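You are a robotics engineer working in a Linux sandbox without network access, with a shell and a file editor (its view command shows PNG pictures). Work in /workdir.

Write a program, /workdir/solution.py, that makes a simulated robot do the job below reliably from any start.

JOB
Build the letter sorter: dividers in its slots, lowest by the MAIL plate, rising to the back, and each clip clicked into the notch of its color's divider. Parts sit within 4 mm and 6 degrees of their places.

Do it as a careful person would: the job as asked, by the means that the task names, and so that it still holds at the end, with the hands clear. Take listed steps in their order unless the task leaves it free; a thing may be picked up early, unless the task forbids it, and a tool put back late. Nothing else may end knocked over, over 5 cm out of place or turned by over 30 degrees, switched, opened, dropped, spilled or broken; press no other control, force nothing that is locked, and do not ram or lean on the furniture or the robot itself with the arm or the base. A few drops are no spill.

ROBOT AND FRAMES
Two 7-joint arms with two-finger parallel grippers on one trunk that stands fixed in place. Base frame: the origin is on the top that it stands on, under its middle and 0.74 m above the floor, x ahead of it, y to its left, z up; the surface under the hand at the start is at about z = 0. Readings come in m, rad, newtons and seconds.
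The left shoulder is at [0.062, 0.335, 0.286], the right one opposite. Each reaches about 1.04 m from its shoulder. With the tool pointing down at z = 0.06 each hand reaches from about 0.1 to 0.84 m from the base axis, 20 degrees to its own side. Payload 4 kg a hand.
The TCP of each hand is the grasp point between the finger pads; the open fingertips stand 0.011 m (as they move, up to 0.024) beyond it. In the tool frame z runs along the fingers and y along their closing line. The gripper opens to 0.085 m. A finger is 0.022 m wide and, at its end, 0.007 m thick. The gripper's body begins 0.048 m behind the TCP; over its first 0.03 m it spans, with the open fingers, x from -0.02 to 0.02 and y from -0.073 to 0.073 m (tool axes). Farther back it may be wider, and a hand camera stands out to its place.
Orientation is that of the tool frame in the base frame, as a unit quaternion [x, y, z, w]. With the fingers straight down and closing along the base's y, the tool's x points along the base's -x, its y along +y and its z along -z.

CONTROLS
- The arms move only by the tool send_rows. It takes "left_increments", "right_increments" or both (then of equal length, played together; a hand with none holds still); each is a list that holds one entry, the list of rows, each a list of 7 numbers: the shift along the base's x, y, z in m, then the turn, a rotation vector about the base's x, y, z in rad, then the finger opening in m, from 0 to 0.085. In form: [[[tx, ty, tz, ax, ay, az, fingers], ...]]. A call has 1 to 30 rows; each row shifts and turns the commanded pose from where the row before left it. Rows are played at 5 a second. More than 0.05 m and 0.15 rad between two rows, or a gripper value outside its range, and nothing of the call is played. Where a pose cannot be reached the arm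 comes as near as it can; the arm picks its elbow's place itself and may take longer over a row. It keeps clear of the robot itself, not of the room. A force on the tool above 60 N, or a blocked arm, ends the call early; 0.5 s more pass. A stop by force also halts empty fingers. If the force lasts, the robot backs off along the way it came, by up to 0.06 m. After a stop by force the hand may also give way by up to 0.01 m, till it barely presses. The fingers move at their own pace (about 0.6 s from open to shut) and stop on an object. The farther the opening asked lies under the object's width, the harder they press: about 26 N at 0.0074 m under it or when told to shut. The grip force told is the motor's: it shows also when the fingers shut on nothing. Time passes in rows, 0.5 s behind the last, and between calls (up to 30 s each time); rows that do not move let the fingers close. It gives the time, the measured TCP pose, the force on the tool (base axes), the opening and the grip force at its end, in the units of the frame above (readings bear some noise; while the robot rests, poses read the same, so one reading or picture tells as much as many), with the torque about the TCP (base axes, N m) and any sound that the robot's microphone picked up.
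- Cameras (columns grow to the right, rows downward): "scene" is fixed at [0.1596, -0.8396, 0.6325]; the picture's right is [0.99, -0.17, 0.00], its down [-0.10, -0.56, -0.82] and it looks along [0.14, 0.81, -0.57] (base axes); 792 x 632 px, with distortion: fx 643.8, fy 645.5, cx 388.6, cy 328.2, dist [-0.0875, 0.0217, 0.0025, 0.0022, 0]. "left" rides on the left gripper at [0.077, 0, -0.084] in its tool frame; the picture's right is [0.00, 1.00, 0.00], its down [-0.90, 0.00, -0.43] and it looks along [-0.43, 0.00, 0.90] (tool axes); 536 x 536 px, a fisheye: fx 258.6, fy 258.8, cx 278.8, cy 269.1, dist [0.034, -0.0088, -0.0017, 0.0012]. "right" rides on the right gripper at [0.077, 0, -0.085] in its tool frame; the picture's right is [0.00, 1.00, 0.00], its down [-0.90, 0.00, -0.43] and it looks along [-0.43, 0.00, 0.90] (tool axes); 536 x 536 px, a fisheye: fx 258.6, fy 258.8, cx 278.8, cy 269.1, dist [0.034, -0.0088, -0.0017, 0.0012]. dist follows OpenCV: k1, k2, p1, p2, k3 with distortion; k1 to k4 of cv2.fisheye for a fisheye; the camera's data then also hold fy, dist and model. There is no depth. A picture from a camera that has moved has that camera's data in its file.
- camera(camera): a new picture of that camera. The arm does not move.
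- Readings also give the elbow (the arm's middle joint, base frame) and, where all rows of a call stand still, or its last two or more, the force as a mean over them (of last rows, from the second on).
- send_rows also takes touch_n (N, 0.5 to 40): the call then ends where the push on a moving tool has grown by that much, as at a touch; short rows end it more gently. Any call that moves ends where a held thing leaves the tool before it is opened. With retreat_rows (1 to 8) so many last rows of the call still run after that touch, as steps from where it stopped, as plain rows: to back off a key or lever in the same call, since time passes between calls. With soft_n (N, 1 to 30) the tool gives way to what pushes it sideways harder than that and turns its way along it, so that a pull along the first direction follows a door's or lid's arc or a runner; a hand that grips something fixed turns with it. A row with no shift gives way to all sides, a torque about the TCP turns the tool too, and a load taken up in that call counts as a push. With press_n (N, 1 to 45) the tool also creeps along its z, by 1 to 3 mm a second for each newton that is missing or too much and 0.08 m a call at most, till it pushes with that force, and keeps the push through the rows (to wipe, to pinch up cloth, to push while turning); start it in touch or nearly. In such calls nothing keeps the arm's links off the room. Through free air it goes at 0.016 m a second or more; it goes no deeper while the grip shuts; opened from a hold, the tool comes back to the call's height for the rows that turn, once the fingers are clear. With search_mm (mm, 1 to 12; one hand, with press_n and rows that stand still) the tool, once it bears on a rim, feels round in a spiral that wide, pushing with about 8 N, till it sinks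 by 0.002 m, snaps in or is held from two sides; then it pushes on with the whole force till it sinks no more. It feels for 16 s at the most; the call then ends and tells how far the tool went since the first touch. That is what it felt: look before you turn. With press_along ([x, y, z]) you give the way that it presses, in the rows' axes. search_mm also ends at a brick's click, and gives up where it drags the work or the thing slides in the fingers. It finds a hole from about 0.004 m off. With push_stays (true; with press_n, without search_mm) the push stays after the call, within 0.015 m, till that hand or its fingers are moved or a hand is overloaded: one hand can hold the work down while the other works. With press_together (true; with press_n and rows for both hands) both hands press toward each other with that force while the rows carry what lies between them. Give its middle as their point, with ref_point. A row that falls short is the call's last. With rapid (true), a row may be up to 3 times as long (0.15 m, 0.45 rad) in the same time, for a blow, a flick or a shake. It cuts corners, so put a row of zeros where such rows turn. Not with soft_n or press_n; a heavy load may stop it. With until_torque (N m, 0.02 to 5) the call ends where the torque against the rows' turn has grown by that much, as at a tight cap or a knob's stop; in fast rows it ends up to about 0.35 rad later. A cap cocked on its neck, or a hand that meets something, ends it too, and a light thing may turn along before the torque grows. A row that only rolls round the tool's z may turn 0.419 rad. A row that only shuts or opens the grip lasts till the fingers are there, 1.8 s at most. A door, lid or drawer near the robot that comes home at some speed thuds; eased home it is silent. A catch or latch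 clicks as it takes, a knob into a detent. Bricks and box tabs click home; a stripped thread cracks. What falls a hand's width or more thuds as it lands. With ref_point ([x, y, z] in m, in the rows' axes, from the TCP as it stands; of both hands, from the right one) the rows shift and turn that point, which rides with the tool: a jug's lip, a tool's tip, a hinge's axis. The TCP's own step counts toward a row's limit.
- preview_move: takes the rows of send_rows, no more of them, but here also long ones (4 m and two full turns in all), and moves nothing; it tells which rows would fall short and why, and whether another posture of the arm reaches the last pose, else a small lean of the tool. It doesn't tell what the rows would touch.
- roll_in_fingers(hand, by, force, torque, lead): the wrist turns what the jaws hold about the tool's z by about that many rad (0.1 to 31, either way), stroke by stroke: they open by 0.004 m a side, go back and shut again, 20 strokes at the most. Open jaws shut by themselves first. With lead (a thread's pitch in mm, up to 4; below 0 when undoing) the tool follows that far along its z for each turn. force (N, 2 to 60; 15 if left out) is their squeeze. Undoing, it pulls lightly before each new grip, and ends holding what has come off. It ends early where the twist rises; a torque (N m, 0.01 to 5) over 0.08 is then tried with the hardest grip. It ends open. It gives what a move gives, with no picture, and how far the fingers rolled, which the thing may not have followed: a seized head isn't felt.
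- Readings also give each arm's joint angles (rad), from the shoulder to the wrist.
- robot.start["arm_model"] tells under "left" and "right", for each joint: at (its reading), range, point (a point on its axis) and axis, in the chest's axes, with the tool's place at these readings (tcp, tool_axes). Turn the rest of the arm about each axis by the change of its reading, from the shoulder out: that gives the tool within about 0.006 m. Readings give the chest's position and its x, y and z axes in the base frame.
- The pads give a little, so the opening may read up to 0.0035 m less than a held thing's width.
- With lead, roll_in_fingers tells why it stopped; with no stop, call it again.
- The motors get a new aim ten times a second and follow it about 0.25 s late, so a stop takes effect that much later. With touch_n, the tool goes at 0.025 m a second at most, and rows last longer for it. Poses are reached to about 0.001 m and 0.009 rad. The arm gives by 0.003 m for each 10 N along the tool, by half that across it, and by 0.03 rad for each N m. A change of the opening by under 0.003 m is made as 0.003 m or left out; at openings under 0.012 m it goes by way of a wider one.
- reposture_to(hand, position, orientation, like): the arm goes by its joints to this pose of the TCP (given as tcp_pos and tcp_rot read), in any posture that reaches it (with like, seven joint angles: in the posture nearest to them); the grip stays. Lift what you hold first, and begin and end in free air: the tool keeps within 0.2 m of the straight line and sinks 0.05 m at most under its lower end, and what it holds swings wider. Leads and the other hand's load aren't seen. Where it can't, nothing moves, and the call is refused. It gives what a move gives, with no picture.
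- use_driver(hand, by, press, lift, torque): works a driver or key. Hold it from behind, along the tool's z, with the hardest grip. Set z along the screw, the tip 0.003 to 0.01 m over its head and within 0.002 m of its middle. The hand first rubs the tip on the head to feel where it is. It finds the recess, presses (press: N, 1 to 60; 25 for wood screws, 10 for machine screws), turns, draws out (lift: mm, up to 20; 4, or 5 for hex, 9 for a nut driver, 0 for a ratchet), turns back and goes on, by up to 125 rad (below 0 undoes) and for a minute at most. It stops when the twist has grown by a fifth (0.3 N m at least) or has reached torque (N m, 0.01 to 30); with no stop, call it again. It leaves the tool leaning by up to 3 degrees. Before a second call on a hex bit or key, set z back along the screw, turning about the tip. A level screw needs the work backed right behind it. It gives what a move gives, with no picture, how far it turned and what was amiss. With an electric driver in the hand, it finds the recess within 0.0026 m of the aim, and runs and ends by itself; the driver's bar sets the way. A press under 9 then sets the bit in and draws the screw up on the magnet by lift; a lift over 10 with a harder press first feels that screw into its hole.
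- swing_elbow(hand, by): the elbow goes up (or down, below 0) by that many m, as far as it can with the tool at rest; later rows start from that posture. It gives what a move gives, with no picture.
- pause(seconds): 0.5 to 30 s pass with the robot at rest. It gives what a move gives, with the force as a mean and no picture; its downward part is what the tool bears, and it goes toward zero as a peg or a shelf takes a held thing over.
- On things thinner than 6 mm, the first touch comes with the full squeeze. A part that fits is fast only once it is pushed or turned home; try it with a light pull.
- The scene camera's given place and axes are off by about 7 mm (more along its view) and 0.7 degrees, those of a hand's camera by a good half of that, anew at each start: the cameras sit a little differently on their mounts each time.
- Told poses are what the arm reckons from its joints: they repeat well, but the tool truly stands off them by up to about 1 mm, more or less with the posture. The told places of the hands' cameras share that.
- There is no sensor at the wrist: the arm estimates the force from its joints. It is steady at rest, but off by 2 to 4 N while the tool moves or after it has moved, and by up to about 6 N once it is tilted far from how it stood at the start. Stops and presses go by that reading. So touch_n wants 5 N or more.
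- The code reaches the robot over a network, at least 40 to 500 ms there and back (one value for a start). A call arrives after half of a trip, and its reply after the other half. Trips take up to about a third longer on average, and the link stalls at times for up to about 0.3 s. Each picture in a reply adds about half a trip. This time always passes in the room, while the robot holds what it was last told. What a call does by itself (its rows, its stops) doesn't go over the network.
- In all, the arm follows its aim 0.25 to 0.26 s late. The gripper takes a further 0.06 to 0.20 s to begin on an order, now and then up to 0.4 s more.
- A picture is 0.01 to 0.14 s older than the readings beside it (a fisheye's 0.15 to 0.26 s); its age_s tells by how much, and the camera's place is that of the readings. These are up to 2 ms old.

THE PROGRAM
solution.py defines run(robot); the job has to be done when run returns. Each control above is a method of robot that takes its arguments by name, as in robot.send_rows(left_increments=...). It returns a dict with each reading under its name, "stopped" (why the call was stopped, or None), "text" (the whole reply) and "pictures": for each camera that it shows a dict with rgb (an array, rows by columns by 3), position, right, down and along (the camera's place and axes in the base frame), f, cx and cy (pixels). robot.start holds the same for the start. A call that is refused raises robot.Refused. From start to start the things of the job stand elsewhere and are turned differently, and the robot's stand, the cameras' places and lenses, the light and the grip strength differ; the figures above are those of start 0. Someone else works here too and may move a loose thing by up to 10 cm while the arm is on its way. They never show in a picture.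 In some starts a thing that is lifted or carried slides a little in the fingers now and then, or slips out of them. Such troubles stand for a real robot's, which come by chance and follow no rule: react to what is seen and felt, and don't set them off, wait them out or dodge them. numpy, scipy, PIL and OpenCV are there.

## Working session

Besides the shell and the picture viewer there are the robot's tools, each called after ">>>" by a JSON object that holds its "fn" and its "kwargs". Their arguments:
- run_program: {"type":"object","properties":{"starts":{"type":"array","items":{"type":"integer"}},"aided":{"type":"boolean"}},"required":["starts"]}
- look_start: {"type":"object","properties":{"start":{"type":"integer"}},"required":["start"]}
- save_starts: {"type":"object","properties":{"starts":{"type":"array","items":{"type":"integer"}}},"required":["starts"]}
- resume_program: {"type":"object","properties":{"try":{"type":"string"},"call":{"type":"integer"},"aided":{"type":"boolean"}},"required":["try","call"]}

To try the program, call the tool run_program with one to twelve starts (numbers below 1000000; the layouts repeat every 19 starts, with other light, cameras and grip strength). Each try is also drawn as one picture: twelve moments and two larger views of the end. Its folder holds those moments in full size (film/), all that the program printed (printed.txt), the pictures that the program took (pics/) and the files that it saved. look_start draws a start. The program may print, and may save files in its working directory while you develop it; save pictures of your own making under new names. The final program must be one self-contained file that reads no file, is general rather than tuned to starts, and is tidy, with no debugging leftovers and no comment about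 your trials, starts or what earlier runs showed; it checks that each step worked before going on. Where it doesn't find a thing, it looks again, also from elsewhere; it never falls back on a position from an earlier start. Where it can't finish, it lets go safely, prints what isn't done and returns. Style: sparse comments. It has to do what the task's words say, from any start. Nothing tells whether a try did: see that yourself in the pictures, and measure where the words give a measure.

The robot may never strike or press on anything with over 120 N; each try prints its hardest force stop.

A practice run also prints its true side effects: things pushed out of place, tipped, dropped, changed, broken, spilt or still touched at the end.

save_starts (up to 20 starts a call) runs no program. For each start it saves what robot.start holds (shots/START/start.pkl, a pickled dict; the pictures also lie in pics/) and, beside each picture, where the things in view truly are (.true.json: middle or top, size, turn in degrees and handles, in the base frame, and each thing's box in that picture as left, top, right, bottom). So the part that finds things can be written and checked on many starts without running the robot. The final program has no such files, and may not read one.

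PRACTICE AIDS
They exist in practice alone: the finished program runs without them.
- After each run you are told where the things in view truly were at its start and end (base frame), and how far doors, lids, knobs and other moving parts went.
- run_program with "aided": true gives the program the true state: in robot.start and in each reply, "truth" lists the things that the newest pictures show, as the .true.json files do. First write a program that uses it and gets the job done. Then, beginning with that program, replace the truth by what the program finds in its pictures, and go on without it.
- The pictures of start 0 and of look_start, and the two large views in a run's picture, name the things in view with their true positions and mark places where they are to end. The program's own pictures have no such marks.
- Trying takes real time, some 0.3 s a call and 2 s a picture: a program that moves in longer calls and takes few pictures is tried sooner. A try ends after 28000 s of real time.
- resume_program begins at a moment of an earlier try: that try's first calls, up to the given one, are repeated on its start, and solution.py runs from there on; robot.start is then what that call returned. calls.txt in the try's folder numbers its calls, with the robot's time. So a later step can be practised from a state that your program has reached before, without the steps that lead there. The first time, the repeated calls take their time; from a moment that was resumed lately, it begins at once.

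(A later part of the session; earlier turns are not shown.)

```bash
cd /workdir; cat src/5_hand.py src/6_grasps.py
```

```text
# ---------------------------------------------------------------- moving a hand

def ball_centers(poses, balls):
    return balls[:, :3] @ np.swapaxes(poses[..., :3, :3], -1, -2) + poses[..., None, :3, 3]


def bottom(poses, balls):
    """The height of the lowest point of the balls, for each tool pose."""
    return (ball_centers(poses, balls)[..., 2] - balls[:, 3]).min(-1)


class Hand:
    def __init__(self, name, cell):
        start = cell.robot.start
        self.name, self.cell, self.robot = name, cell, cell.robot
        self.arm = Arm(start["arm_model"][name], np.array(start["chest position"]))
        self.opening = OPEN
        self.held, self.hold, self.origin, self.grasp = None, None, None, None
        self.correction, self.snapped = np.eye(4), False
        self.mounts = [inverse(self.pose) @ camera_pose(start["pictures"][name])]
        homes = np.array([shift(PARKING[name]) @ turn(Z, spin) @ DOWN for spin in range(0, 360, 45)])
        q, good = self.arm.solve(homes, self.arm.seeds(homes)[:, 2])
        self.home = q[np.where(good, self.arm.strain(q) + 0.1 * np.abs(q[:, 6]), np.inf).argmin()]

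    def reading(self, key):
        return self.cell.reply[f"{self.name}_{key}"]

    @property
    def other(self):
        return next(hand for hand in self.cell.hands if hand is not self)

    @property
    def q(self):
        return np.array(self.reading("joint angles"))

    @property
    def width(self):
        return self.reading("gripper_width")

    @property
    def pose(self):
        return frame(Rotation.from_quat(self.reading("tcp_rot")).as_matrix(), self.reading("tcp_pos"))

    @property
    def mount(self):
        return squared(np.mean(self.mounts, 0))

    def nudge(self, motion):
        """Correct the camera's place, by a motion about the spot at which it was calibrated."""
        pivot = inverse(self.mount) @ shift(0, 0, FOCUS)
        self.correction = pivot @ motion @ inverse(pivot) @ self.correction

    def load(self):
        return self.held.balls(self.hold) if self.held else np.zeros((0, 4))

    def arm_balls(self, q=None):
        links = self.arm.link_centers(self.arm.forward(self.q if q is None else q)[0])[0]
        return np.vstack([self.arm.pedestal, np.c_[links, self.arm.radii]])

    def body(self, parked=False):
        """Balls that the other arm keeps away from."""
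        q, pose = (self.home, self.arm.forward(self.home)[2][0]) if parked else (self.q, self.pose)
        return np.vstack([self.arm_balls(q), placed(pose, np.vstack([HULL, self.load()]) + (0, 0, 0, 0.02))])

    def room(self, q, tool, other):
        """The least spare room in each posture, beyond the margins kept from the robot itself and the wall."""
        points, _, poses = self.arm.forward(q)
        links, radii = self.arm.link_centers(points), self.arm.radii
        fixed = np.vstack([TRUNK, other])
        own = np.vstack([fixed, self.arm.pedestal])
        tips = ball_centers(poses, tool)
        shaft = ball_centers(poses, np.array([(0, 0, -back, 0) for back in (0.04, 0.1, 0.16)]))
        upper_arm = np.linalg.norm(tips[:, :, None] - links[:, None, 4:12], axis=-1) - tool[:, 3, None]
        return np.min([ball_gaps(tips, tool[:, 3], own) - 0.01, upper_arm.min((1, 2)) - 0.075,
                       ball_gaps(shaft, np.zeros(3), self.other.arm.pedestal) - 0.075,
                       ball_gaps(links[:, 4:-9], radii[4:-9], fixed) - 0.022,
                       ball_gaps(links[:, -9:], radii[-9:], own) - 0.024,
                       (links[:, 8:-5, 2] - radii[8:-5]).min(1) - 0.14,
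                       (SIDE_ROOM - links[..., 1] - radii).min(1), (SIDE_ROOM - tips[..., 1] - tool[:, 3]).min(1)], 0)

    def postures(self, poses, other, lift=0.0, near=None):
        """For each pose the best posture above it, clear of the desk's things if it can be, and its cost."""
        seeds = self.arm.seeds(poses)
        count = seeds.shape[1]
        targets = np.repeat(poses, count, 0)
        rises = np.maximum(SAFE_HEIGHT - bottom(targets, HULL), lift)
        q, good = self.arm.solve(targets, seeds.reshape(-1, 7))
        cost, alive = np.where(good, 0.0, np.inf), np.flatnonzero(good)
        for share in (0, 0.25, 0.5, 0.75, 1):
            if not len(alive):
                break
            raised = targets[alive]
            raised[:, 2, 3] += share * rises[alive]
            moved, good = self.arm.solve(raised, q[alive], 6)
            strain = self.arm.strain(moved)
            good &= (np.abs(moved - q[alive]).max(1) < 0.7) & np.isfinite(strain) & (self.room(moved, HULL, other) > 0)
            cost[alive[~good]] += np.inf if share <= 0.5 else 2.5 - 2 * share
            alive = alive[good]
            q[alive], cost[alive] = moved[good], np.maximum(cost[alive], strain[good])
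        if near is not None:
            cost += 0.12 * np.abs(q - near).max(1)
        best = cost.reshape(-1, count).argmin(1) + count * np.arange(len(poses))
        return q[best], cost[best]

    def passable(self, a, b, tool, other):
        """Whether the straight joint move keeps off the robot and, but near its ends, above all on the desk."""
        q = np.linspace(a, b, 4 + int(np.abs(b - a).max() / 0.06))
        poses = self.arm.forward(q)[2]
        path = poses[:, :3, 3]
        if np.linalg.norm(path - np.linspace(path[0], path[-1], len(q)), axis=1).max() > 0.17:
            return False
        if path[:, 2].min() < min(path[0, 2], path[-1, 2]) - 0.04:
            return False
        room = self.room(q, tool, other)
        if (room < min(0, room[0], room[-1]) - 0.002).any():
            return False
        low = bottom(poses, tool)
        needed = [low[end] - 0.004 + 0.3 * np.linalg.norm(path[:, :2] - path[end, :2], axis=1) for end in (0, -1)]
        gaps = (self.cell.gaps(ball_centers(poses, tool)) - tool[:, 3]).min(1)
        return bool((low >= np.minimum(SAFE_HEIGHT - 0.006, np.min(needed, 0))).all()
                    and (gaps >= min(0.008, gaps[0], gaps[-1]) - 0.002).all())

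    def waypoints(self, goal, tool, other):
        """The present posture, the goal, and postures in free air that may lie on a way between them."""
        line = np.linspace(self.q, goal, 5)
        poses = self.arm.forward(line)[2]
        targets = [frame(pose[:3, :3], place)
                   for pose, (x, y, z) in zip(poses, np.linspace(poses[0, :3, 3], poses[-1, :3, 3], len(line)))
                   for place in ((x, y, z + 0.06), (x, y, max(z, 0.33)), (x + 0.08, 0.85 * y, max(z, 0.3)),
                                 (0.38, 0.7 * y, 0.28), (0.4, 0.5 * (y + self.arm.points[0, 1]), 0.38))]
        vias, good = self.arm.solve(np.array(targets), np.repeat(line, len(targets) // len(line), 0))
        good &= np.isfinite(self.arm.strain(vias)) & (self.room(vias, tool, other) > 0)
        return np.vstack([self.q, goal, self.home, vias[good]])

    def travel(self, goal):
        """Go to a posture by the shortest chain of joint moves that touch nothing; False where there is none."""
        tool, other = np.vstack([HULL, self.load()]), self.other.body()
        nodes = self.waypoints(goal, tool, other)
        lengths = np.abs(nodes[:, None] - nodes).max(2) + 0.3
        passable = functools.cache(lambda a, b: self.passable(nodes[a], nodes[b], tool, other))
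        here, refusals = 0, 0
        while here != 1:
            onward, legs = dijkstra(lengths.T, indices=1, return_predecessors=True)[1], []
            if onward[here] < 0 or refusals > 12:
                return False
            node = here
            while node != 1:
                legs.append((node, onward[node]))
                node = onward[node]
            blocked = next((leg for leg in legs if not passable(*leg)), None)
            if not blocked and self.reposture(nodes[onward[here]]):
                here = onward[here]
            else:
                lengths[blocked or legs[0]] = np.inf
                refusals += not blocked
        return True

    def park(self):
        return np.abs(self.q - self.home).max() < 0.3 or self.travel(self.home)

    def reposture(self, q):
        pose = self.arm.forward(q)[2][0]
        try:
            self.cell.reply = self.robot.reposture_to(
                hand=self.name, position=pose[:3, 3].tolist(), like=q.tolist(),
                orientation=Rotation.from_matrix(pose[:3, :3]).as_quat().tolist())
        except self.robot.Refused:
            return False
        self.check_grip()
        if self.cell.reply["stopped"]:
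            raise Trouble(f"the {self.name} arm was stopped: {self.cell.reply['stopped']}")
        return True

    def rows(self, move, spin=(0, 0, 0), step=0.015):
        count = int(np.ceil(max(np.linalg.norm(move) / step, np.linalg.norm(spin) / 0.1, 1)))
        return [[*(np.r_[move, spin] / count).tolist(), float(self.opening)]] * count

    def rows_to(self, pose, step=0.015):
        now = self.pose
        return self.rows(pose[:3, 3] - now[:3, 3], rotation_between(now, pose), step)

    def send(self, rows, **options):
        """Play rows; returns why they were stopped, if they were."""
        for first in range(0, len(rows), 30):
            self.cell.reply = self.robot.send_rows(**{f"{self.name}_increments": [rows[first:first + 30]]}, **options)
            self.snapped |= "snap" in self.cell.reply["text"]
            self.check_grip()
            if self.cell.reply["stopped"]:
                return self.cell.reply["stopped"]
        return None

    def can_reach(self, pose):
        preview = self.robot.preview_move(**{f"{self.name}_increments": [self.rows_to(pose)[:30]]})
        return "fall short" not in preview["text"]

    def approach(self, pose):
        """Move to a pose where nothing should be in the way, ready to stop at a touch."""
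        for _ in range(2):
            if not self.send(self.rows_to(pose), touch_n=8) or distance(self.pose, pose) < 0.002:
                return
        raise Trouble(f"the {self.name} hand met something on its way")

    def settle(self, pose, point=(0, 0, 0)):
        """Take up what is left of the way to a pose, as judged at a point of the tool's frame."""
        for _ in range(3):
            miss = carry(self.pose, point) - carry(pose, point)
            if np.linalg.norm(miss) < 0.0005 and np.linalg.norm(rotation_between(self.pose, pose)) < 0.005:
                return
            self.send(self.rows_to(pose))

    def feel_down(self, depth):
        """Sink straight down till something is touched; returns how far the hand went."""
        height = self.pose[2, 3]
        self.send(self.rows(-depth * Z, step=0.003), touch_n=6)
        return height - self.pose[2, 3]

    def ground_fingertips(self, pose, span):
        """Feel for what a thin part lies on, and stop where the closing fingers will just reach it."""
        advance = fingertip(span) - fingertip(self.width)
        above = shift(0, 0, 0.007) @ pose @ shift(0, 0, advance)
        self.approach(above)
        self.settle(above)
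        self.feel_down(0.013)
        self.settle(self.pose @ shift(0, 0, -advance))

    def search(self, force):
        """Feel around on a rim for the way down; returns how far the hand sank."""
        height = self.pose[2, 3]
        self.send(self.rows((0, 0, 0)) * 2, press_n=force, press_along=[0, 0, -1], search_mm=4)
        return height - self.pose[2, 3]

    def press(self, forces):
        """Push straight down, harder each time, till a snap is heard."""
        for force in forces:
            if not self.snapped:
                self.send(self.rows((0, 0, 0)) * 8, press_n=force, press_along=[0, 0, -1])

    def hover(self, poses, lift=0.0):
        """Go above the handiest of the tool poses."""
        if not self.other.park():
            raise Trouble(f"the {self.other.name} arm is in the way")
        q, cost = self.postures(np.array(poses), self.other.body(), lift, near=self.q)
        if not any(np.isfinite(cost[k]) and self.travel(q[k]) for k in np.argsort(cost)):
            raise Trouble(f"the {self.name} hand finds no way to its goal")

    def lift(self, height):
        self.send(self.rows(height * Z))

    def rise(self):
        """Go straight up till the hand and its load are above all on the desk, as far as the arm reaches."""
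        needed = SAFE_HEIGHT - bottom(self.pose, np.vstack([HULL, self.load()]))
        q, reached = self.q[None], 0
        for height in np.linspace(0, needed, 9)[1:] if needed > 0.002 else ():
            q, good = self.arm.solve((shift(0, 0, height) @ self.pose)[None], q, 8)
            if not good[0] or q[0, 3] < 0.3:
                break
            reached = height
        if reached:
            self.lift(reached)

    def set_opening(self, opening):
        if opening != self.opening:
            self.opening = opening
            self.send(self.rows((0, 0, 0)) * 2)

    def grip(self, part, grasp):
        self.set_opening(max(grasp.span - SQUEEZE, 0.0))
        if not -0.0025 < self.width - grasp.span < 0.0012:
            self.set_opening(grasp.span + SPARE)
            raise Trouble(f"the fingers did not close on the {part.name}")
        hold = inverse(self.pose) @ part.pose
        hold = twist(np.r_[0, 0, 0, np.cross((hold @ grasp.pose)[:3, 1], Y)]) @ hold
        self.hold = shift(-(hold @ grasp.pose)[1, 3] * Y) @ hold
        self.held, self.origin, self.grasp = part, self.pose, grasp

    def play(self, slide):
        """How far the held part may have slid and swung."""
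        return leeway(3, (15, 2, 4)) if self.grasp.by_ear else leeway((slide, 0, slide), (0, 10, 0))

    def check_grip(self):
        if self.held and self.width < self.grasp.span - 0.003:
            part, self.held = self.held, None
            raise Trouble(f"the {part.name} slipped out of the fingers")

    def release(self):
        self.held.put(self.pose @ self.hold)
        self.held = None
        self.set_opening(max(self.grasp.span + LET_GO, 0.013))

    def picture(self):
        self.cell.reply = self.robot.pause(seconds=0.5)
        self.check_grip()
        picture = self.robot.camera(camera=self.name)["pictures"][self.name]
        self.mounts.append(inverse(self.pose) @ camera_pose(picture))
        view = View(picture, self)
        if self.held:
            self.held.put(view.tool @ self.hold)
        return view

    def look(self, eye, points, spins=range(0, 360, 30)):
        """Bring the camera to `eye` so that it shows the points, and take a picture; None if it can't."""
        self.set_opening(OPEN)
        eye, mount, tool = np.asarray(eye, float), self.mount, gripper_balls(OPEN)
        sight = unit(np.mean(points, 0) - eye)
        lean = np.degrees(np.arccos(-sight[2]))
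        poses, costs = [], []
        for spin, share in itertools.product(spins, (0, 0.3, 0.6, 0.9)):
            pose = turn(unit(np.cross(-Z, sight)), share * lean) @ turn(Z, spin) @ DOWN
            pose[:3, 3] = eye - pose[:3, :3] @ mount[:3, 3]
            local = carry(inverse(pose), points)
            rays = unit(carry(inverse(mount), local))
            hidden = np.maximum(np.clip((0.7 - rays[:, 2]) / 0.2, 0, 1), behind_balls(mount[:3, 3], local, tool))
            if hidden.mean() < 0.4 and bottom(pose, HULL) > SAFE_HEIGHT - 0.03:
                poses.append(pose)
                costs.append(5 * hidden.mean() + share * lean / 200)
        if not poses:
            return None
        q, cost = self.postures(np.array(poses), self.other.body(), near=self.q)
        cost += costs
        for k in np.argsort(cost)[:3]:
            if np.isfinite(cost[k]) and self.travel(q[k]):
                return self.picture()
        return None


# ---------------------------------------------------------------- choosing grasps

Grasp = namedtuple("Grasp", "pose span cost by_ear", defaults=[False])
Plan = namedtuple("Plan", "cost hand grasp opening hover goal")


def pinches(tip, up, toward, tilt, span, cost):
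    """Both grasps with the fingertips' middle at `tip` and the hand leaning from `up` toward another axis."""
    back, closing = np.cos(np.radians(tilt)) * up + np.sin(np.radians(tilt)) * toward, np.cross(up, toward)
    return [Grasp(frame(np.column_stack([np.cross(back, y), y, -back]), tip + fingertip(span) * back), span, cost)
            for y in (closing, -closing)]


def corner_drop(tilt):
    """How far a tilted finger's lower corner hangs below the middle of its tip."""
    return FINGER_WIDTH / 2 * abs(np.sin(np.radians(tilt)))


def clip_extent(axis):
    return CLIP_SIZE @ np.abs(axis)


def deep_as_may_be(up, tilt, clearance):
    """The fingertips' offset from a clip's middle that keeps them clear of what it rests on."""
    return up * max(corner_drop(tilt) + clearance - clip_extent(up) / 2, -0.004)


def next_up(up):
    """Which of a clip's axes is to point up after the next quarter turn."""
    return Y if up[2] < 0 else Z


def onward_grasps(up):
    """A standing clip is taken from the top; any other with the hand leaning, to be tipped by a quarter turn."""
    if up[2] > 0:
        return [grasp for tilt in (0, -10, 10, -20, 20)
                for grasp in pinches(-0.001 * Z, Z, X, tilt, CLIP_SIZE[1], abs(tilt) / 25)]
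    then = next_up(up)
    return [grasp for tilt in (38, 45, 52)
            for grasp in pinches(deep_as_may_be(up, tilt, 0.002) + deep_as_may_be(then, 90 - tilt, 0.0035),
                                 up, then, tilt, clip_extent(np.cross(up, then)), 0)]


def shifting_grasps(up):
    return [grasp for toward in (np.roll(up, 1), np.roll(up, 2)) for tilt in (0, -15, 15, -30, 30)
            for grasp in pinches(deep_as_may_be(up, tilt, 0.003), up, toward, tilt, clip_extent(np.cross(up, toward)),
                                 abs(tilt) / 100)]


def ear_grasps(up, side, tilt):
    """A lying divider is pinched between a wall of its notch and its end, askew so as to pass the rounded corner.

    The finger in the notch goes as deep as the notch's floor and the board's underside allow."""
    across, toward = turn(Y, 10 * side)[:3, [0, 2]].T
    lean, depth, floor = np.radians(tilt), DIVIDER_THICKNESS - 0.0003, 0.0005 - NOTCH_DEPTH
    half = FINGER_WIDTH / 2 * np.cos(lean)
    outward = floor + (depth / np.tan(lean) - half if tilt > 0 else half - depth * np.tan(lean))
    span = 0.0661
    tip = side * (NOTCH_LENGTH * X + span * across) / 2 + outward * toward
    tip += (corner_drop(tilt) + DIVIDER_THICKNESS / 2 - depth) * up
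    return [grasp._replace(by_ear=True) for grasp in pinches(tip, up, toward, tilt, span, 1 + 0.2 * (tilt < 0))
            if grasp.pose[:3, 0] @ up > -0.45]


PUSHES = pinches(CLIP_SIZE[2] / 2 * Z, Z, X, 0, 0.0, 0)
FACE_GRASPS = [grasp for along in (0, -0.034, 0.034, -0.05, 0.05, -0.066, 0.066)
               for tilt in (0, -12, 12, -24, 24, -36, 36) for depth, extra in ((0.029, 0), (0.021, 0.2))
               for grasp in pinches(along * X - depth * Z, Z, X, tilt, DIVIDER_THICKNESS,
                                    14 * abs(along) + abs(tilt) / 60 + extra)]
EAR_GRASPS = [grasp for key in itertools.product((Y, -Y), (-1, 1), (-25, 0, 34, 45)) for grasp in ear_grasps(*key)]


class Planner:
    """Weighs the ways to take a part and bring it somewhere, as if the parts in `without` were gone."""

    def __init__(self, cell, part, without=()):
        self.cell, self.part, self.ignored = cell, part, [part, *without]

    def crowding(self, tools, opening, but):
        """A cost for how near the gripper comes to other things on its ways to and from each pose."""
        balls = gripper_balls(opening)
        centers, back = ball_centers(tools, balls), -STANDOFF * tools[:, None, :3, 2]
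        cost = 25 * np.clip(0.035 - bottom(tools, HULL[HULL[:, 2] < -0.08]), 0, None)
        parts, clutter = np.full((2, len(tools)), np.inf)
        for offset in (*np.outer((0, 0.01, 0.02, 0.035, 0.05, 0.07, 0.09, 0.11), Z), back / 2, back, back + 0.03 * Z):
            parts = np.minimum(parts, (self.cell.part_gaps(centers + offset, [*self.ignored, *but]) - balls[:, 3]).min(1))
            clutter = np.minimum(clutter, (self.cell.clutter.gaps(centers + offset) - balls[:, 3]).min(1))
        cost += 120 * np.clip(0.008 - parts, 0, None) + 100 * np.clip(0.018 - clutter, 0, None)
        return np.where((parts > 0.0005) & (clutter > -0.008) & (bottom(tools, balls) > 0.0005), cost, np.inf)

    def costs(self, poses, grasps, spare, but=()):
        """The cost and the posture above for each hand, pose of the part and grasp, opened by `spare`."""
        tools = np.array(poses)[:, None] @ np.array([grasp.pose for grasp in grasps])
        spans = np.array([grasp.span for grasp in grasps])
        crowding = np.zeros(tools.shape[:2])
        for span in set(spans):
            chosen = tools[:, spans == span].reshape(-1, 4, 4)
            crowding[:, spans == span] = self.crowding(chosen, span + spare, but).reshape(len(poses), -1)
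        free = np.isfinite(crowding)
        cost, hovers = np.full((2, *free.shape), np.inf), np.zeros((2, *free.shape, 7))
        lift = SAFE_HEIGHT - carry(poses[0], self.part.middle + self.part.size * CORNERS)[:, 2].min()
        for k, hand in enumerate(self.cell.hands):
            if free.any() and not hand.held:
                hovers[k, free], cost[k, free] = hand.postures(tools[free], hand.other.body(parked=True), lift)
        return cost + crowding, hovers

    def whim(self, *shape):
        """Random costs that grow with the setbacks, so that what has failed is not tried the same way forever."""
        return 0.7 * np.clip(self.cell.setbacks - 1, 0, 4) * self.cell.random.random(shape)

    def plans(self, grasps, goals, onward=0.0, but=(), spares=(SPARE, LET_GO)):
        """The plans, cheapest first; `onward` is what it costs to go on from each goal."""
        for spare in spares:
            take, hovers = self.costs([self.part.pose], grasps, spare)
            usable = np.flatnonzero(np.isfinite(take[:, 0]).any(0))
            if len(usable):
                break
        onward = onward + self.whim(len(goals))
        worthy = np.flatnonzero(np.isfinite(onward))
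        if not len(usable) or not len(worthy):
            return []
        total = self.costs(goals[worthy], [grasps[k] for k in usable], min(spare, LET_GO), but)[0]
        total += take[:, :, usable] + onward[worthy, None] + self.whim(2, 1, len(usable)) + (SPARE - spare) * 100
        plans = [Plan(total[h, :, column].min() + grasps[k].cost, hand, grasps[k], grasps[k].span + spare,
                      hovers[h, 0, k], goals[worthy[total[h, :, column].argmin()]])
                 for h, hand in enumerate(self.cell.hands) for column, k in enumerate(usable)]
        return sorted((plan for plan in plans if np.isfinite(plan.cost)), key=lambda plan: plan.cost)

    def plans_to_desk(self, grasps, up, following, count, extra=0.0, spares=(SPARE, LET_GO)):
        """Plans that lay the part on a free spot, with that axis up, where one of the following grasps fits."""
        part = self.part
        rest = frame(np.array([np.roll(up, 1), np.cross(up, np.roll(up, 1)), up]), part.size @ np.abs(up) / 2 * Z)
        spots = self.cell.clutter.spots(part, [other for other in self.cell.parts() if other is not part], count)
        goals = np.array([shift(*spot, 0) @ turn(Z, yaw) @ rest @ shift(-part.middle)
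                          for spot in spots for yaw in range(0, 360, 30)])
        if not spots:
            return []
        onward = (self.costs(goals, following, spares[0])[0] + [grasp.cost for grasp in following]).min((0, 2))
        return self.plans(grasps, goals, onward + extra, spares=spares)

    def shifting_plans(self, count, extra=0.0):
        up = self.part.up
        return self.plans_to_desk(shifting_grasps(up), up, onward_grasps(up), count, extra)

    def clip_plans(self, divider):
        """A standing clip goes to its divider and any other is tipped, unless it had better be shifted first."""
        up = self.part.up
        for count in (5, 16):
            if up[2] > 0:
                plans = self.plans(onward_grasps(up), self.part.seats(divider), but=self.cell.base.carried)
            else:
                plans = self.plans_to_desk(onward_grasps(up), next_up(up), onward_grasps(next_up(up)), count)
            if not plans or plans[0].cost > 2:
                plans += self.shifting_plans(count, extra=2)
            if plans:
                break
        return sorted(plans, key=lambda plan: plan.cost)

    def divider_plans(self, base):
        """A standing divider is taken by its faces; a fallen one by an ear, if need be to lay it handier first."""
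        seats, up = self.part.seats(base), np.copysign(1, self.part.pose[2, 1]) * Y
        plans = self.plans(FACE_GRASPS, seats)
        if not plans or self.part.pose[2, 2] < 0.95:
            plans += self.plans(EAR_GRASPS, seats, spares=[LET_GO])
        if min((plan.cost for plan in plans), default=np.inf) > 4:
            tipping = [grasp for grasp in EAR_GRASPS if grasp.pose[2, 2] < -0.3]
            plans += self.plans_to_desk(EAR_GRASPS, up, tipping, 8, extra=2, spares=[LET_GO])
        return sorted(plans, key=lambda plan: plan.cost)
```

```bash
cd /workdir; cat src/7_job.py
```

```text
# ---------------------------------------------------------------- the job

SURVEY_EYES = {"right": ((0.45, -0.42), (0.25, -0.42), (0.3, -0.25), (0.45, -0.14), (0.19, -0.1)),
               "left": ((0.45, 0.42), (0.27, 0.38), (0.45, 0.16), (0.2, 0.1))}
SURVEY_DETOURS = ((0, 0), (0.02, 0.04), (-0.02, -0.04), (0.04, -0.03), (-0.03, 0.03))
CALIBRATION_EYES = (((0, -0.08), 90), ((-0.07, 0), 0), ((0.02, 0.11), 270), ((0.07, 0), 180))
BASE_EYES = ((-0.08, 0.02, 0), (0.08, 0.02, 0), (0, 0.06, 0), (0, -0.02, 0))
SIDESTEPS = (0, 0, 0.001, -0.001, 0.002, -0.002)
ROUNDS, PATIENCE = 30, 10


class Cell:
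    """The robot, what it knows of the desk, and the steps of the job."""

    def __init__(self, robot):
        self.robot, self.reply = robot, robot.start
        self.hands = [Hand("right", self), Hand("left", self)]
        self.base, self.front, self.clutter = Base(shift(0, 0, 0)), None, None
        self.heights, self.dividers, self.clips, self.clicked = {}, {}, {}, set()
        self.setbacks, self.random = 0, np.random.default_rng(0)

    def parts(self):
        return [part for part in (self.base, *self.dividers.values(), *self.clips.values()) if part]

    def part_gaps(self, points, but=()):
        return box_gaps([part.box() for part in self.parts() if part not in but], points)

    def gaps(self, points):
        gaps = self.part_gaps(points, [part for hand in self.hands if hand.held for part in hand.held.family()])
        return np.minimum(gaps, self.clutter.gaps(points)) if self.clutter else gaps

    def undone(self):
        """What the last survey and the steps since have left to do."""
        seated = [divider.color for divider in self.base.carried]
        return ([f"the {color} divider is not in its slot" for color in COLORS if color not in seated]
                + [f"the {color} clip is not clicked on" for color in COLORS if color not in self.clicked])

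    # ------------------------------------------------------------ looking

    def overview(self, hand, eyes, detour):
        views = []
        for x, y in np.add(eyes, SURVEY_DETOURS[detour % len(SURVEY_DETOURS)]):
            patch = [(across, y + along, 0.03) for across in (0.16, 0.28, 0.4) for along in (-0.2, -0.07, 0.07, 0.2)]
            views.append(hand.look((x, y, 0.35), patch))
        hand.park()
        return [view for view in views if view]

    def survey(self, detour):
        """Look over the desk, check what is built and find the parts that are still loose."""
        self.hands[1].park()
        views = [view for hand in self.hands for view in self.overview(hand, SURVEY_EYES[hand.name], detour)]
        if self.front is None:
            self.calibrate(views)
        find_sorter(views, self.base, self.front)
        if self.heights:
            self.check_dividers(views)
        else:
            self.dividers = {divider.color: divider for divider in identify_dividers(views, [self.base])}
            self.heights = {color: divider.height for color, divider in self.dividers.items()}
        self.check_clips(views)
        for color, height in self.heights.items():
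            self.dividers[color] = self.dividers.get(color) or find_divider(views, color, height, self.parts())
        for color in COLORS:
            self.clips[color] = self.clips.get(color) or find_clip(views, color, self.parts())
        self.clutter = Clutter(views, self.parts())

    def check_dividers(self, views):
        """Keep in the base those dividers that the views show in their slots."""
        base = self.base
        known = {divider.color: divider for divider in base.carried}
        for color in sorted(self.heights, key=lambda color: color not in known):
            divider = known.get(color) or Divider(color, self.heights[color], base.pose)
            divider.put(divider.seat(base))
            share = fit(views, [divider], base.family(), {divider: leeway((0.5, 1.5, 0.1), (0.3, 0, 0.4))}, 6)[0]
            base.carried = [other for other in base.carried if other is not divider]
            if divider.is_home(base) and share > (FOUND if color in known else SURE):
                base.carried.append(divider)
        self.dividers = {divider.color: divider for divider in base.carried}

    def check_clips(self, views):
        """Note the clips that the views show in their notches; only those can count as clicked."""
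        self.clips = {}
        for divider in self.base.carried:
            clip = Clip(divider.color, np.eye(4))
            clip.put(clip.seat(divider) @ shift(0, 0, 0.002))
            share = fit(views, [clip], self.base.family(), {clip: leeway((3, 1, 4), (1, 3, 1))}, 6)[0]
            divider.carried = [clip] if share > 0.5 and clip.is_home(divider) else []
            self.clips.update({divider.color: clip for clip in divider.carried})
        self.clicked &= set(self.clips)

    def calibrate(self, survey_views):
        """Find how each camera really sits on its hand, and which side of the base bears the MAIL plate."""
        base, votes = self.base, 0
        find_sorter(survey_views, base, -X, 0.1)
        slots = carry(base.pose, [(x, y, BASE_SIZE[2]) for x in (-0.06, 0, 0.06) for y in SLOT_PLACES])
        for hand in self.hands:
            views = [hand.look(carry(base.pose, (*eye, 0.245)), slots, heading(base.pose) + spin + np.r_[-30, 0, 30])
                     for eye, spin in CALIBRATION_EYES]
            views = [view for view in views if view]
            hand.park()
            hand.correction = np.eye(4)
            free = {base: leeway((10, 10, 0.2), (0, 0, 5)), hand: leeway(5, 0.5)}
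            base.put(level(base.pose, 0))
            fit(views, [base], [], free, 16)
            share = fit(views, [base], [], free | {view: leeway(0.3, 0.05) for view in views}, 4, ["slot"])[0]
            if len(views) < 2 or share < 0.7:
                raise Trouble("the base could not be measured")
            votes += sum(plate_vote(view, base.pose) - plate_vote(view, base.pose @ turn(Z, 180)) for view in views)
        if abs(votes) < 0.2:
            raise Trouble("the MAIL plate is not to be seen")
        self.front = -np.sign(votes) * base.pose[:3, 1]

    def locate(self, hand, part, least):
        """Refine a loose part's pose from the hand's view."""
        view = hand.picture()
        if fit([view], [part], self.parts(), {part: part.play()}, 14)[0] < least:
            raise Trouble(f"the {part.name} is not where it was")
        return view

    def locate_sorter(self, views):
        """Match the sorter to the working hand's view, which comes first; other views may give a little."""
        free = {self.base: leeway((8, 8, 0.7), (0, 0, 3))} | {view: leeway(1, 0.15) for view in views[1:]}
        members = [self.base, *self.base.carried]
        for divider in self.base.carried:
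            divider.put(divider.seat(self.base))
        fit(views, members, self.parts(), free, 12)
        free.update({divider: leeway((0.5, 0.5, 0.1), (0.5, 0, 0.3)) for divider in self.base.carried})
        if np.mean(fit(views, members, self.parts(), free, 5)) < FOUND:
            raise Trouble("the sorter is not where it was")

    def locate_held(self, hand, views, slide):
        """Find how the part sits in the fingers, where it may have slid or swung.

        Where it lies flat between the pads, what it seems to do across them is an error of the camera."""
        part, tool, correction = hand.held, views[0].tool, hand.correction
        free = {part: hand.play(slide)} | ({} if hand.grasp.by_ear else {hand: leeway(0, (0.4, 0, 0.4))})
        grip, results = shift(0, 0, 0.012), []
        for down, swing in ((0, 0), (slide, 0), (0, 10), (0, -10), (slide, 22), (slide, -22), (2 * slide, 0), (0, 40),
                            (0, -40)):
            part.put(tool @ grip @ shift(0, 0, down / 1000) @ turn(Y, swing) @ inverse(grip) @ hand.hold)
            hand.correction = correction
            results.append((fit(views, [part], self.parts(), free, 14)[0], inverse(tool) @ part.pose, hand.correction))
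            if results[-1][0] > SURE:
                break
        share, *found = max(results, key=lambda result: result[0])
        hand.hold, hand.correction = found if share > FOUND else (hand.hold, correction)
        part.put(tool @ hand.hold)
        if share <= FOUND:
            raise Trouble(f"the {part.name} is not to be seen in the fingers")

    def measure_up(self, hand, views, slide):
        self.locate_sorter(views)
        self.locate_held(hand, views, slide)
        self.locate_sorter(views)

    def side_view(self, hand, part):
        """The free hand's view of a held part and of the slot below it, if it finds a place to watch from."""
        base = self.base.pose
        away = np.sign(base[0, 1])
        beside = np.sign(base[1, 0] * hand.arm.points[0, 1])
        points = np.vstack([part.corners(), carry(base, [(x, 0, BASE_SIZE[2]) for x in (-0.07, 0.07)])])
        for along, out, up in ((0.04, 0.2, 0.19), (0.1, 0.21, 0.2), (0.05, 0.26, 0.22), (0.14, 0.26, 0.24)):
            view = hand.look(carry(base, (beside * along, away * out, up)), points)
            if view:
                return view
        return None

    # ------------------------------------------------------------ handling

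    def reach_for(self, part, plans):
        """Bring a hand above the part by the first plan that works out."""
        for plan in plans[:6]:
            plan.hand.set_opening(plan.opening)
            if plan.hand.other.park() and plan.hand.travel(plan.hover):
                self.locate(plan.hand, part, FOUND)
                if plan.hand.can_reach(part.pose @ plan.grasp.pose):
                    return plan
        raise Trouble(f"no hand can reach the {part.name}")

    def pick(self, part, plans):
        """Take a part and lift it clear."""
        plan = self.reach_for(part, plans)
        hand, grasp = plan.hand, plan.grasp
        before = grasp.pose @ shift(0, 0, -STANDOFF)
        hand.approach(part.pose @ before)
        view = self.locate(hand, part, FOUND)
        if isinstance(part, Clip) and closed_side([view], part, self.parts()) < -0.1:
            raise Trouble(f"the {part.name} is the other way round")
        hand.settle(part.pose @ before)
        if grasp.by_ear:
            hand.ground_fingertips(part.pose @ grasp.pose, grasp.span)
        else:
            hand.approach(part.pose @ grasp.pose)
            hand.settle(part.pose @ grasp.pose)
        hand.grip(part, grasp)
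        hand.rise()
        if grasp.by_ear:
            self.locate_held(hand, [hand.picture()], 0)
            hand.rise()
        return plan

    def set_down(self, hand, goal):
        """Put the held part on the desk, or back where it came from, with the tool at the goal."""
        hand.hover([goal], SAFE_HEIGHT - bottom(goal, hand.load()))
        hand.approach(shift(0, 0, 0.035) @ goal)
        hand.settle(shift(0, 0, 0.035) @ goal)
        hand.feel_down(0.045)
        hand.release()
        hand.rise()

    def lay_down(self, plan):
        part = plan.hand.held
        self.set_down(plan.hand, plan.goal @ inverse(plan.hand.hold))
        part.put(plan.goal)

    def fetch(self, part, plans_for):
        """Take a part so that it can go to its seat, after laying it handier where that is needed."""
        for _ in range(6):
            plan = self.pick(part, plans_for(Planner(self, part)))
            if plan.goal[2, 3] > BASE_SIZE[2]:
                return plan.hand
            self.lay_down(plan)
        raise Trouble(f"the {part.name} does not come upright")

    def over_seat(self, hand, carrier, aside, height):
        """The tool pose that puts the held part over its seat."""
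        hand.held.put(hand.pose @ hand.hold)
        return shift(aside * self.base.pose[:3, 1] + height * Z) @ hand.held.seat(carrier) @ inverse(hand.hold)

    def bring(self, hand, carrier):
        """Carry the held part above its seat."""
        tools = hand.held.seats(carrier) @ inverse(hand.hold)
        hand.hover(tools, SAFE_HEIGHT - bottom(tools[0], hand.load()))
        view = hand.picture()
        if hand.grasp.by_ear:
            self.locate_held(hand, [view], 0)
        else:
            self.locate_sorter([view])

    def insert(self, hand, divider):
        """Seat the held divider; it is measured from beside its slot, unless a taller one stands there."""
        self.bring(hand, self.base)
        beside = 0.022 * all(other.height < divider.height for other in self.base.carried)
        hand.approach(self.over_seat(hand, self.base, beside, TONGUE_HEIGHT + 0.02))
        watchers = [hand, hand.other] if self.side_view(hand.other, divider) else [hand]
        for aside in SIDESTEPS:
            views = [watcher.picture() for watcher in watchers]
            self.measure_up(hand, views, 10)
            hand.approach(self.over_seat(hand, self.base, aside, TONGUE_HEIGHT + 0.006))
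            hand.settle(self.over_seat(hand, self.base, aside, TONGUE_HEIGHT + 0.0025),
                        carry(hand.hold, (0, 0, -divider.height)))
            sunk = hand.feel_down(TONGUE_HEIGHT + 0.008)
            if sunk < TONGUE_HEIGHT - 0.001 and not hand.grasp.by_ear:
                sunk += hand.search(8)
            if sunk > TONGUE_HEIGHT - 0.001 and self.is_in_slot(hand, views):
                break
            hand.lift(sunk + 0.006)
            hand.approach(self.over_seat(hand, self.base, beside, TONGUE_HEIGHT + 0.02))
        else:
            raise Trouble(f"the {divider.name} does not go into its slot")
        hand.release()
        hand.other.park()
        hand.rise()
        divider.put(divider.seat(self.base))
        self.base.carried.append(divider)

    def is_in_slot(self, hand, last_views):
        views, divider = [view.hand.picture() for view in last_views], hand.held
        for view, last in zip(views, last_views):
            view.offset = last.offset
        share = fit(views, [divider], self.parts(), {divider: hand.play(5)}, 14)[0]
        tongue = carry(inverse(self.base.pose) @ divider.pose, [(x, 0, -divider.height) for x in (-0.06, 0.06)])
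        return share > FOUND and tongue[:, 2].max() < BASE_SIZE[2] - TONGUE_HEIGHT + 0.005

    def free_clip(self, clip):
        """Lift out a divider next to a clip that has fallen between them, till the other hand has taken the clip."""
        base = self.base
        neighbors = sorted(base.carried, key=lambda other: abs((inverse(other.pose) @ clip.pose)[1, 3]))[:2]
        divider = min(neighbors, key=lambda other: min(
            (plan.cost for plan in Planner(self, clip, other.family()).shifting_plans(5)), default=np.inf))
        plans = Planner(self, divider).plans(FACE_GRASPS, divider.pose[None])
        base.carried.remove(divider)
        holder = self.pick(divider, plans).hand
        holder.park()
        views = self.overview(holder.other, carry(base.pose, BASE_EYES)[:, :2], self.setbacks)
        self.clips[clip.color] = None
        self.clips[clip.color] = found = find_clip(views, clip.color, self.parts())
        if not found:
            raise Trouble(f"the {clip.name} is not to be seen")
        self.lay_down(self.pick(found, Planner(self, found).shifting_plans(16)))
        self.insert(holder, divider)

    def click_on(self, hand, clip, divider):
        sleeve = NOTCH_DEPTH + CHANNEL_DEPTH
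        self.bring(hand, divider)
        hand.snapped = False
        for aside in SIDESTEPS:
            hand.approach(self.over_seat(hand, divider, 0, sleeve + 0.01))
            self.measure_up(hand, [hand.picture()], 4)
            hand.settle(self.over_seat(hand, divider, aside, sleeve + 0.002))
            if hand.feel_down(sleeve + 0.003) > CHANNEL_DEPTH:
                break
            hand.lift(0.008)
        else:
            raise Trouble(f"the {clip.name} does not go onto its divider")
        hand.press((17, 23))
        if not hand.snapped:
            hand.search(23)
        hand.press([30])
        hand.release()
        hand.rise()
        if not hand.snapped:
            raise Trouble(f"the {clip.name} did not click")
        clip.put(clip.seat(divider))
        divider.carried = [clip]
        self.clicked.add(clip.color)

    def push_home(self, clip):
        """Push with shut fingers on a clip that sits in its notch but was not heard to click."""
        plan = self.reach_for(clip, Planner(self, clip).plans(PUSHES, clip.pose[None], spares=[0.0]))
        hand, goal = plan.hand, level(clip.pose, clip.pose[2, 3] + 0.006) @ plan.grasp.pose
        hand.approach(goal)
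        hand.settle(goal)
        hand.snapped = False
        touched = hand.feel_down(0.014) < 0.011
        if touched:
            hand.press((18, 27, 36))
        hand.rise()
        if not touched:
            raise Trouble(f"the {clip.name} is not to be felt")
        self.clicked.add(clip.color)

    def back_off(self):
        """Put down what is held and bring both hands clear."""
        for hand in sorted(self.hands, key=lambda hand: hand.held is not None):
            try:
                hand.rise()
                if hand.held:
                    self.set_down(hand, hand.origin)
                hand.park()
            except Trouble as trouble:
                print(f"While backing off: {trouble}.")

    def seen(self, kind, color):
        part = (self.dividers if kind == "divider" else self.clips)[color]
        if not part:
            raise Trouble(f"the {color} {kind} is not to be seen")
        return part

    def seat_divider(self, divider):
        self.insert(self.fetch(divider, lambda planner: planner.divider_plans(self.base)), divider)

    def mount_clip(self, clip, divider):
        on_base = np.abs(carry(inverse(self.base.pose), clip.pose[:3, 3]) / BASE_SIZE)[:2].max() < 0.5
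        if clip in divider.carried:
            self.push_home(clip)
        elif on_base and not Planner(self, clip).clip_plans(divider):
            self.free_clip(clip)
            self.mount_clip(self.clips[clip.color], divider)
        else:
            self.click_on(self.fetch(clip, lambda planner: planner.clip_plans(divider)), clip, divider)

    def work(self):
        """Do what the last survey leaves to do; the clips wait till a survey shows all dividers in place."""
        loose = [color for color in self.heights if self.dividers[color] not in self.base.carried]
        for color in loose:
            self.seat_divider(self.seen("divider", color))
            self.setbacks = 0
        for color in () if loose else self.heights:
            if color not in self.clicked:
                self.mount_clip(self.seen("clip", color), self.dividers[color])
                self.setbacks = 0


def run(robot):
    cell = Cell(robot)
    for detour in range(ROUNDS):
        try:
            cell.survey(detour)
            if not cell.undone():
                print("The letter sorter is built.")
                return
            cell.work()
        except Trouble as trouble:
            print(f"Looking again: {trouble}.")
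            cell.setbacks += 1
        cell.back_off()
        if cell.setbacks > PATIENCE:
            break
    print("Not done: " + ("; ".join(cell.undone()) or "the last check") + ".")
```

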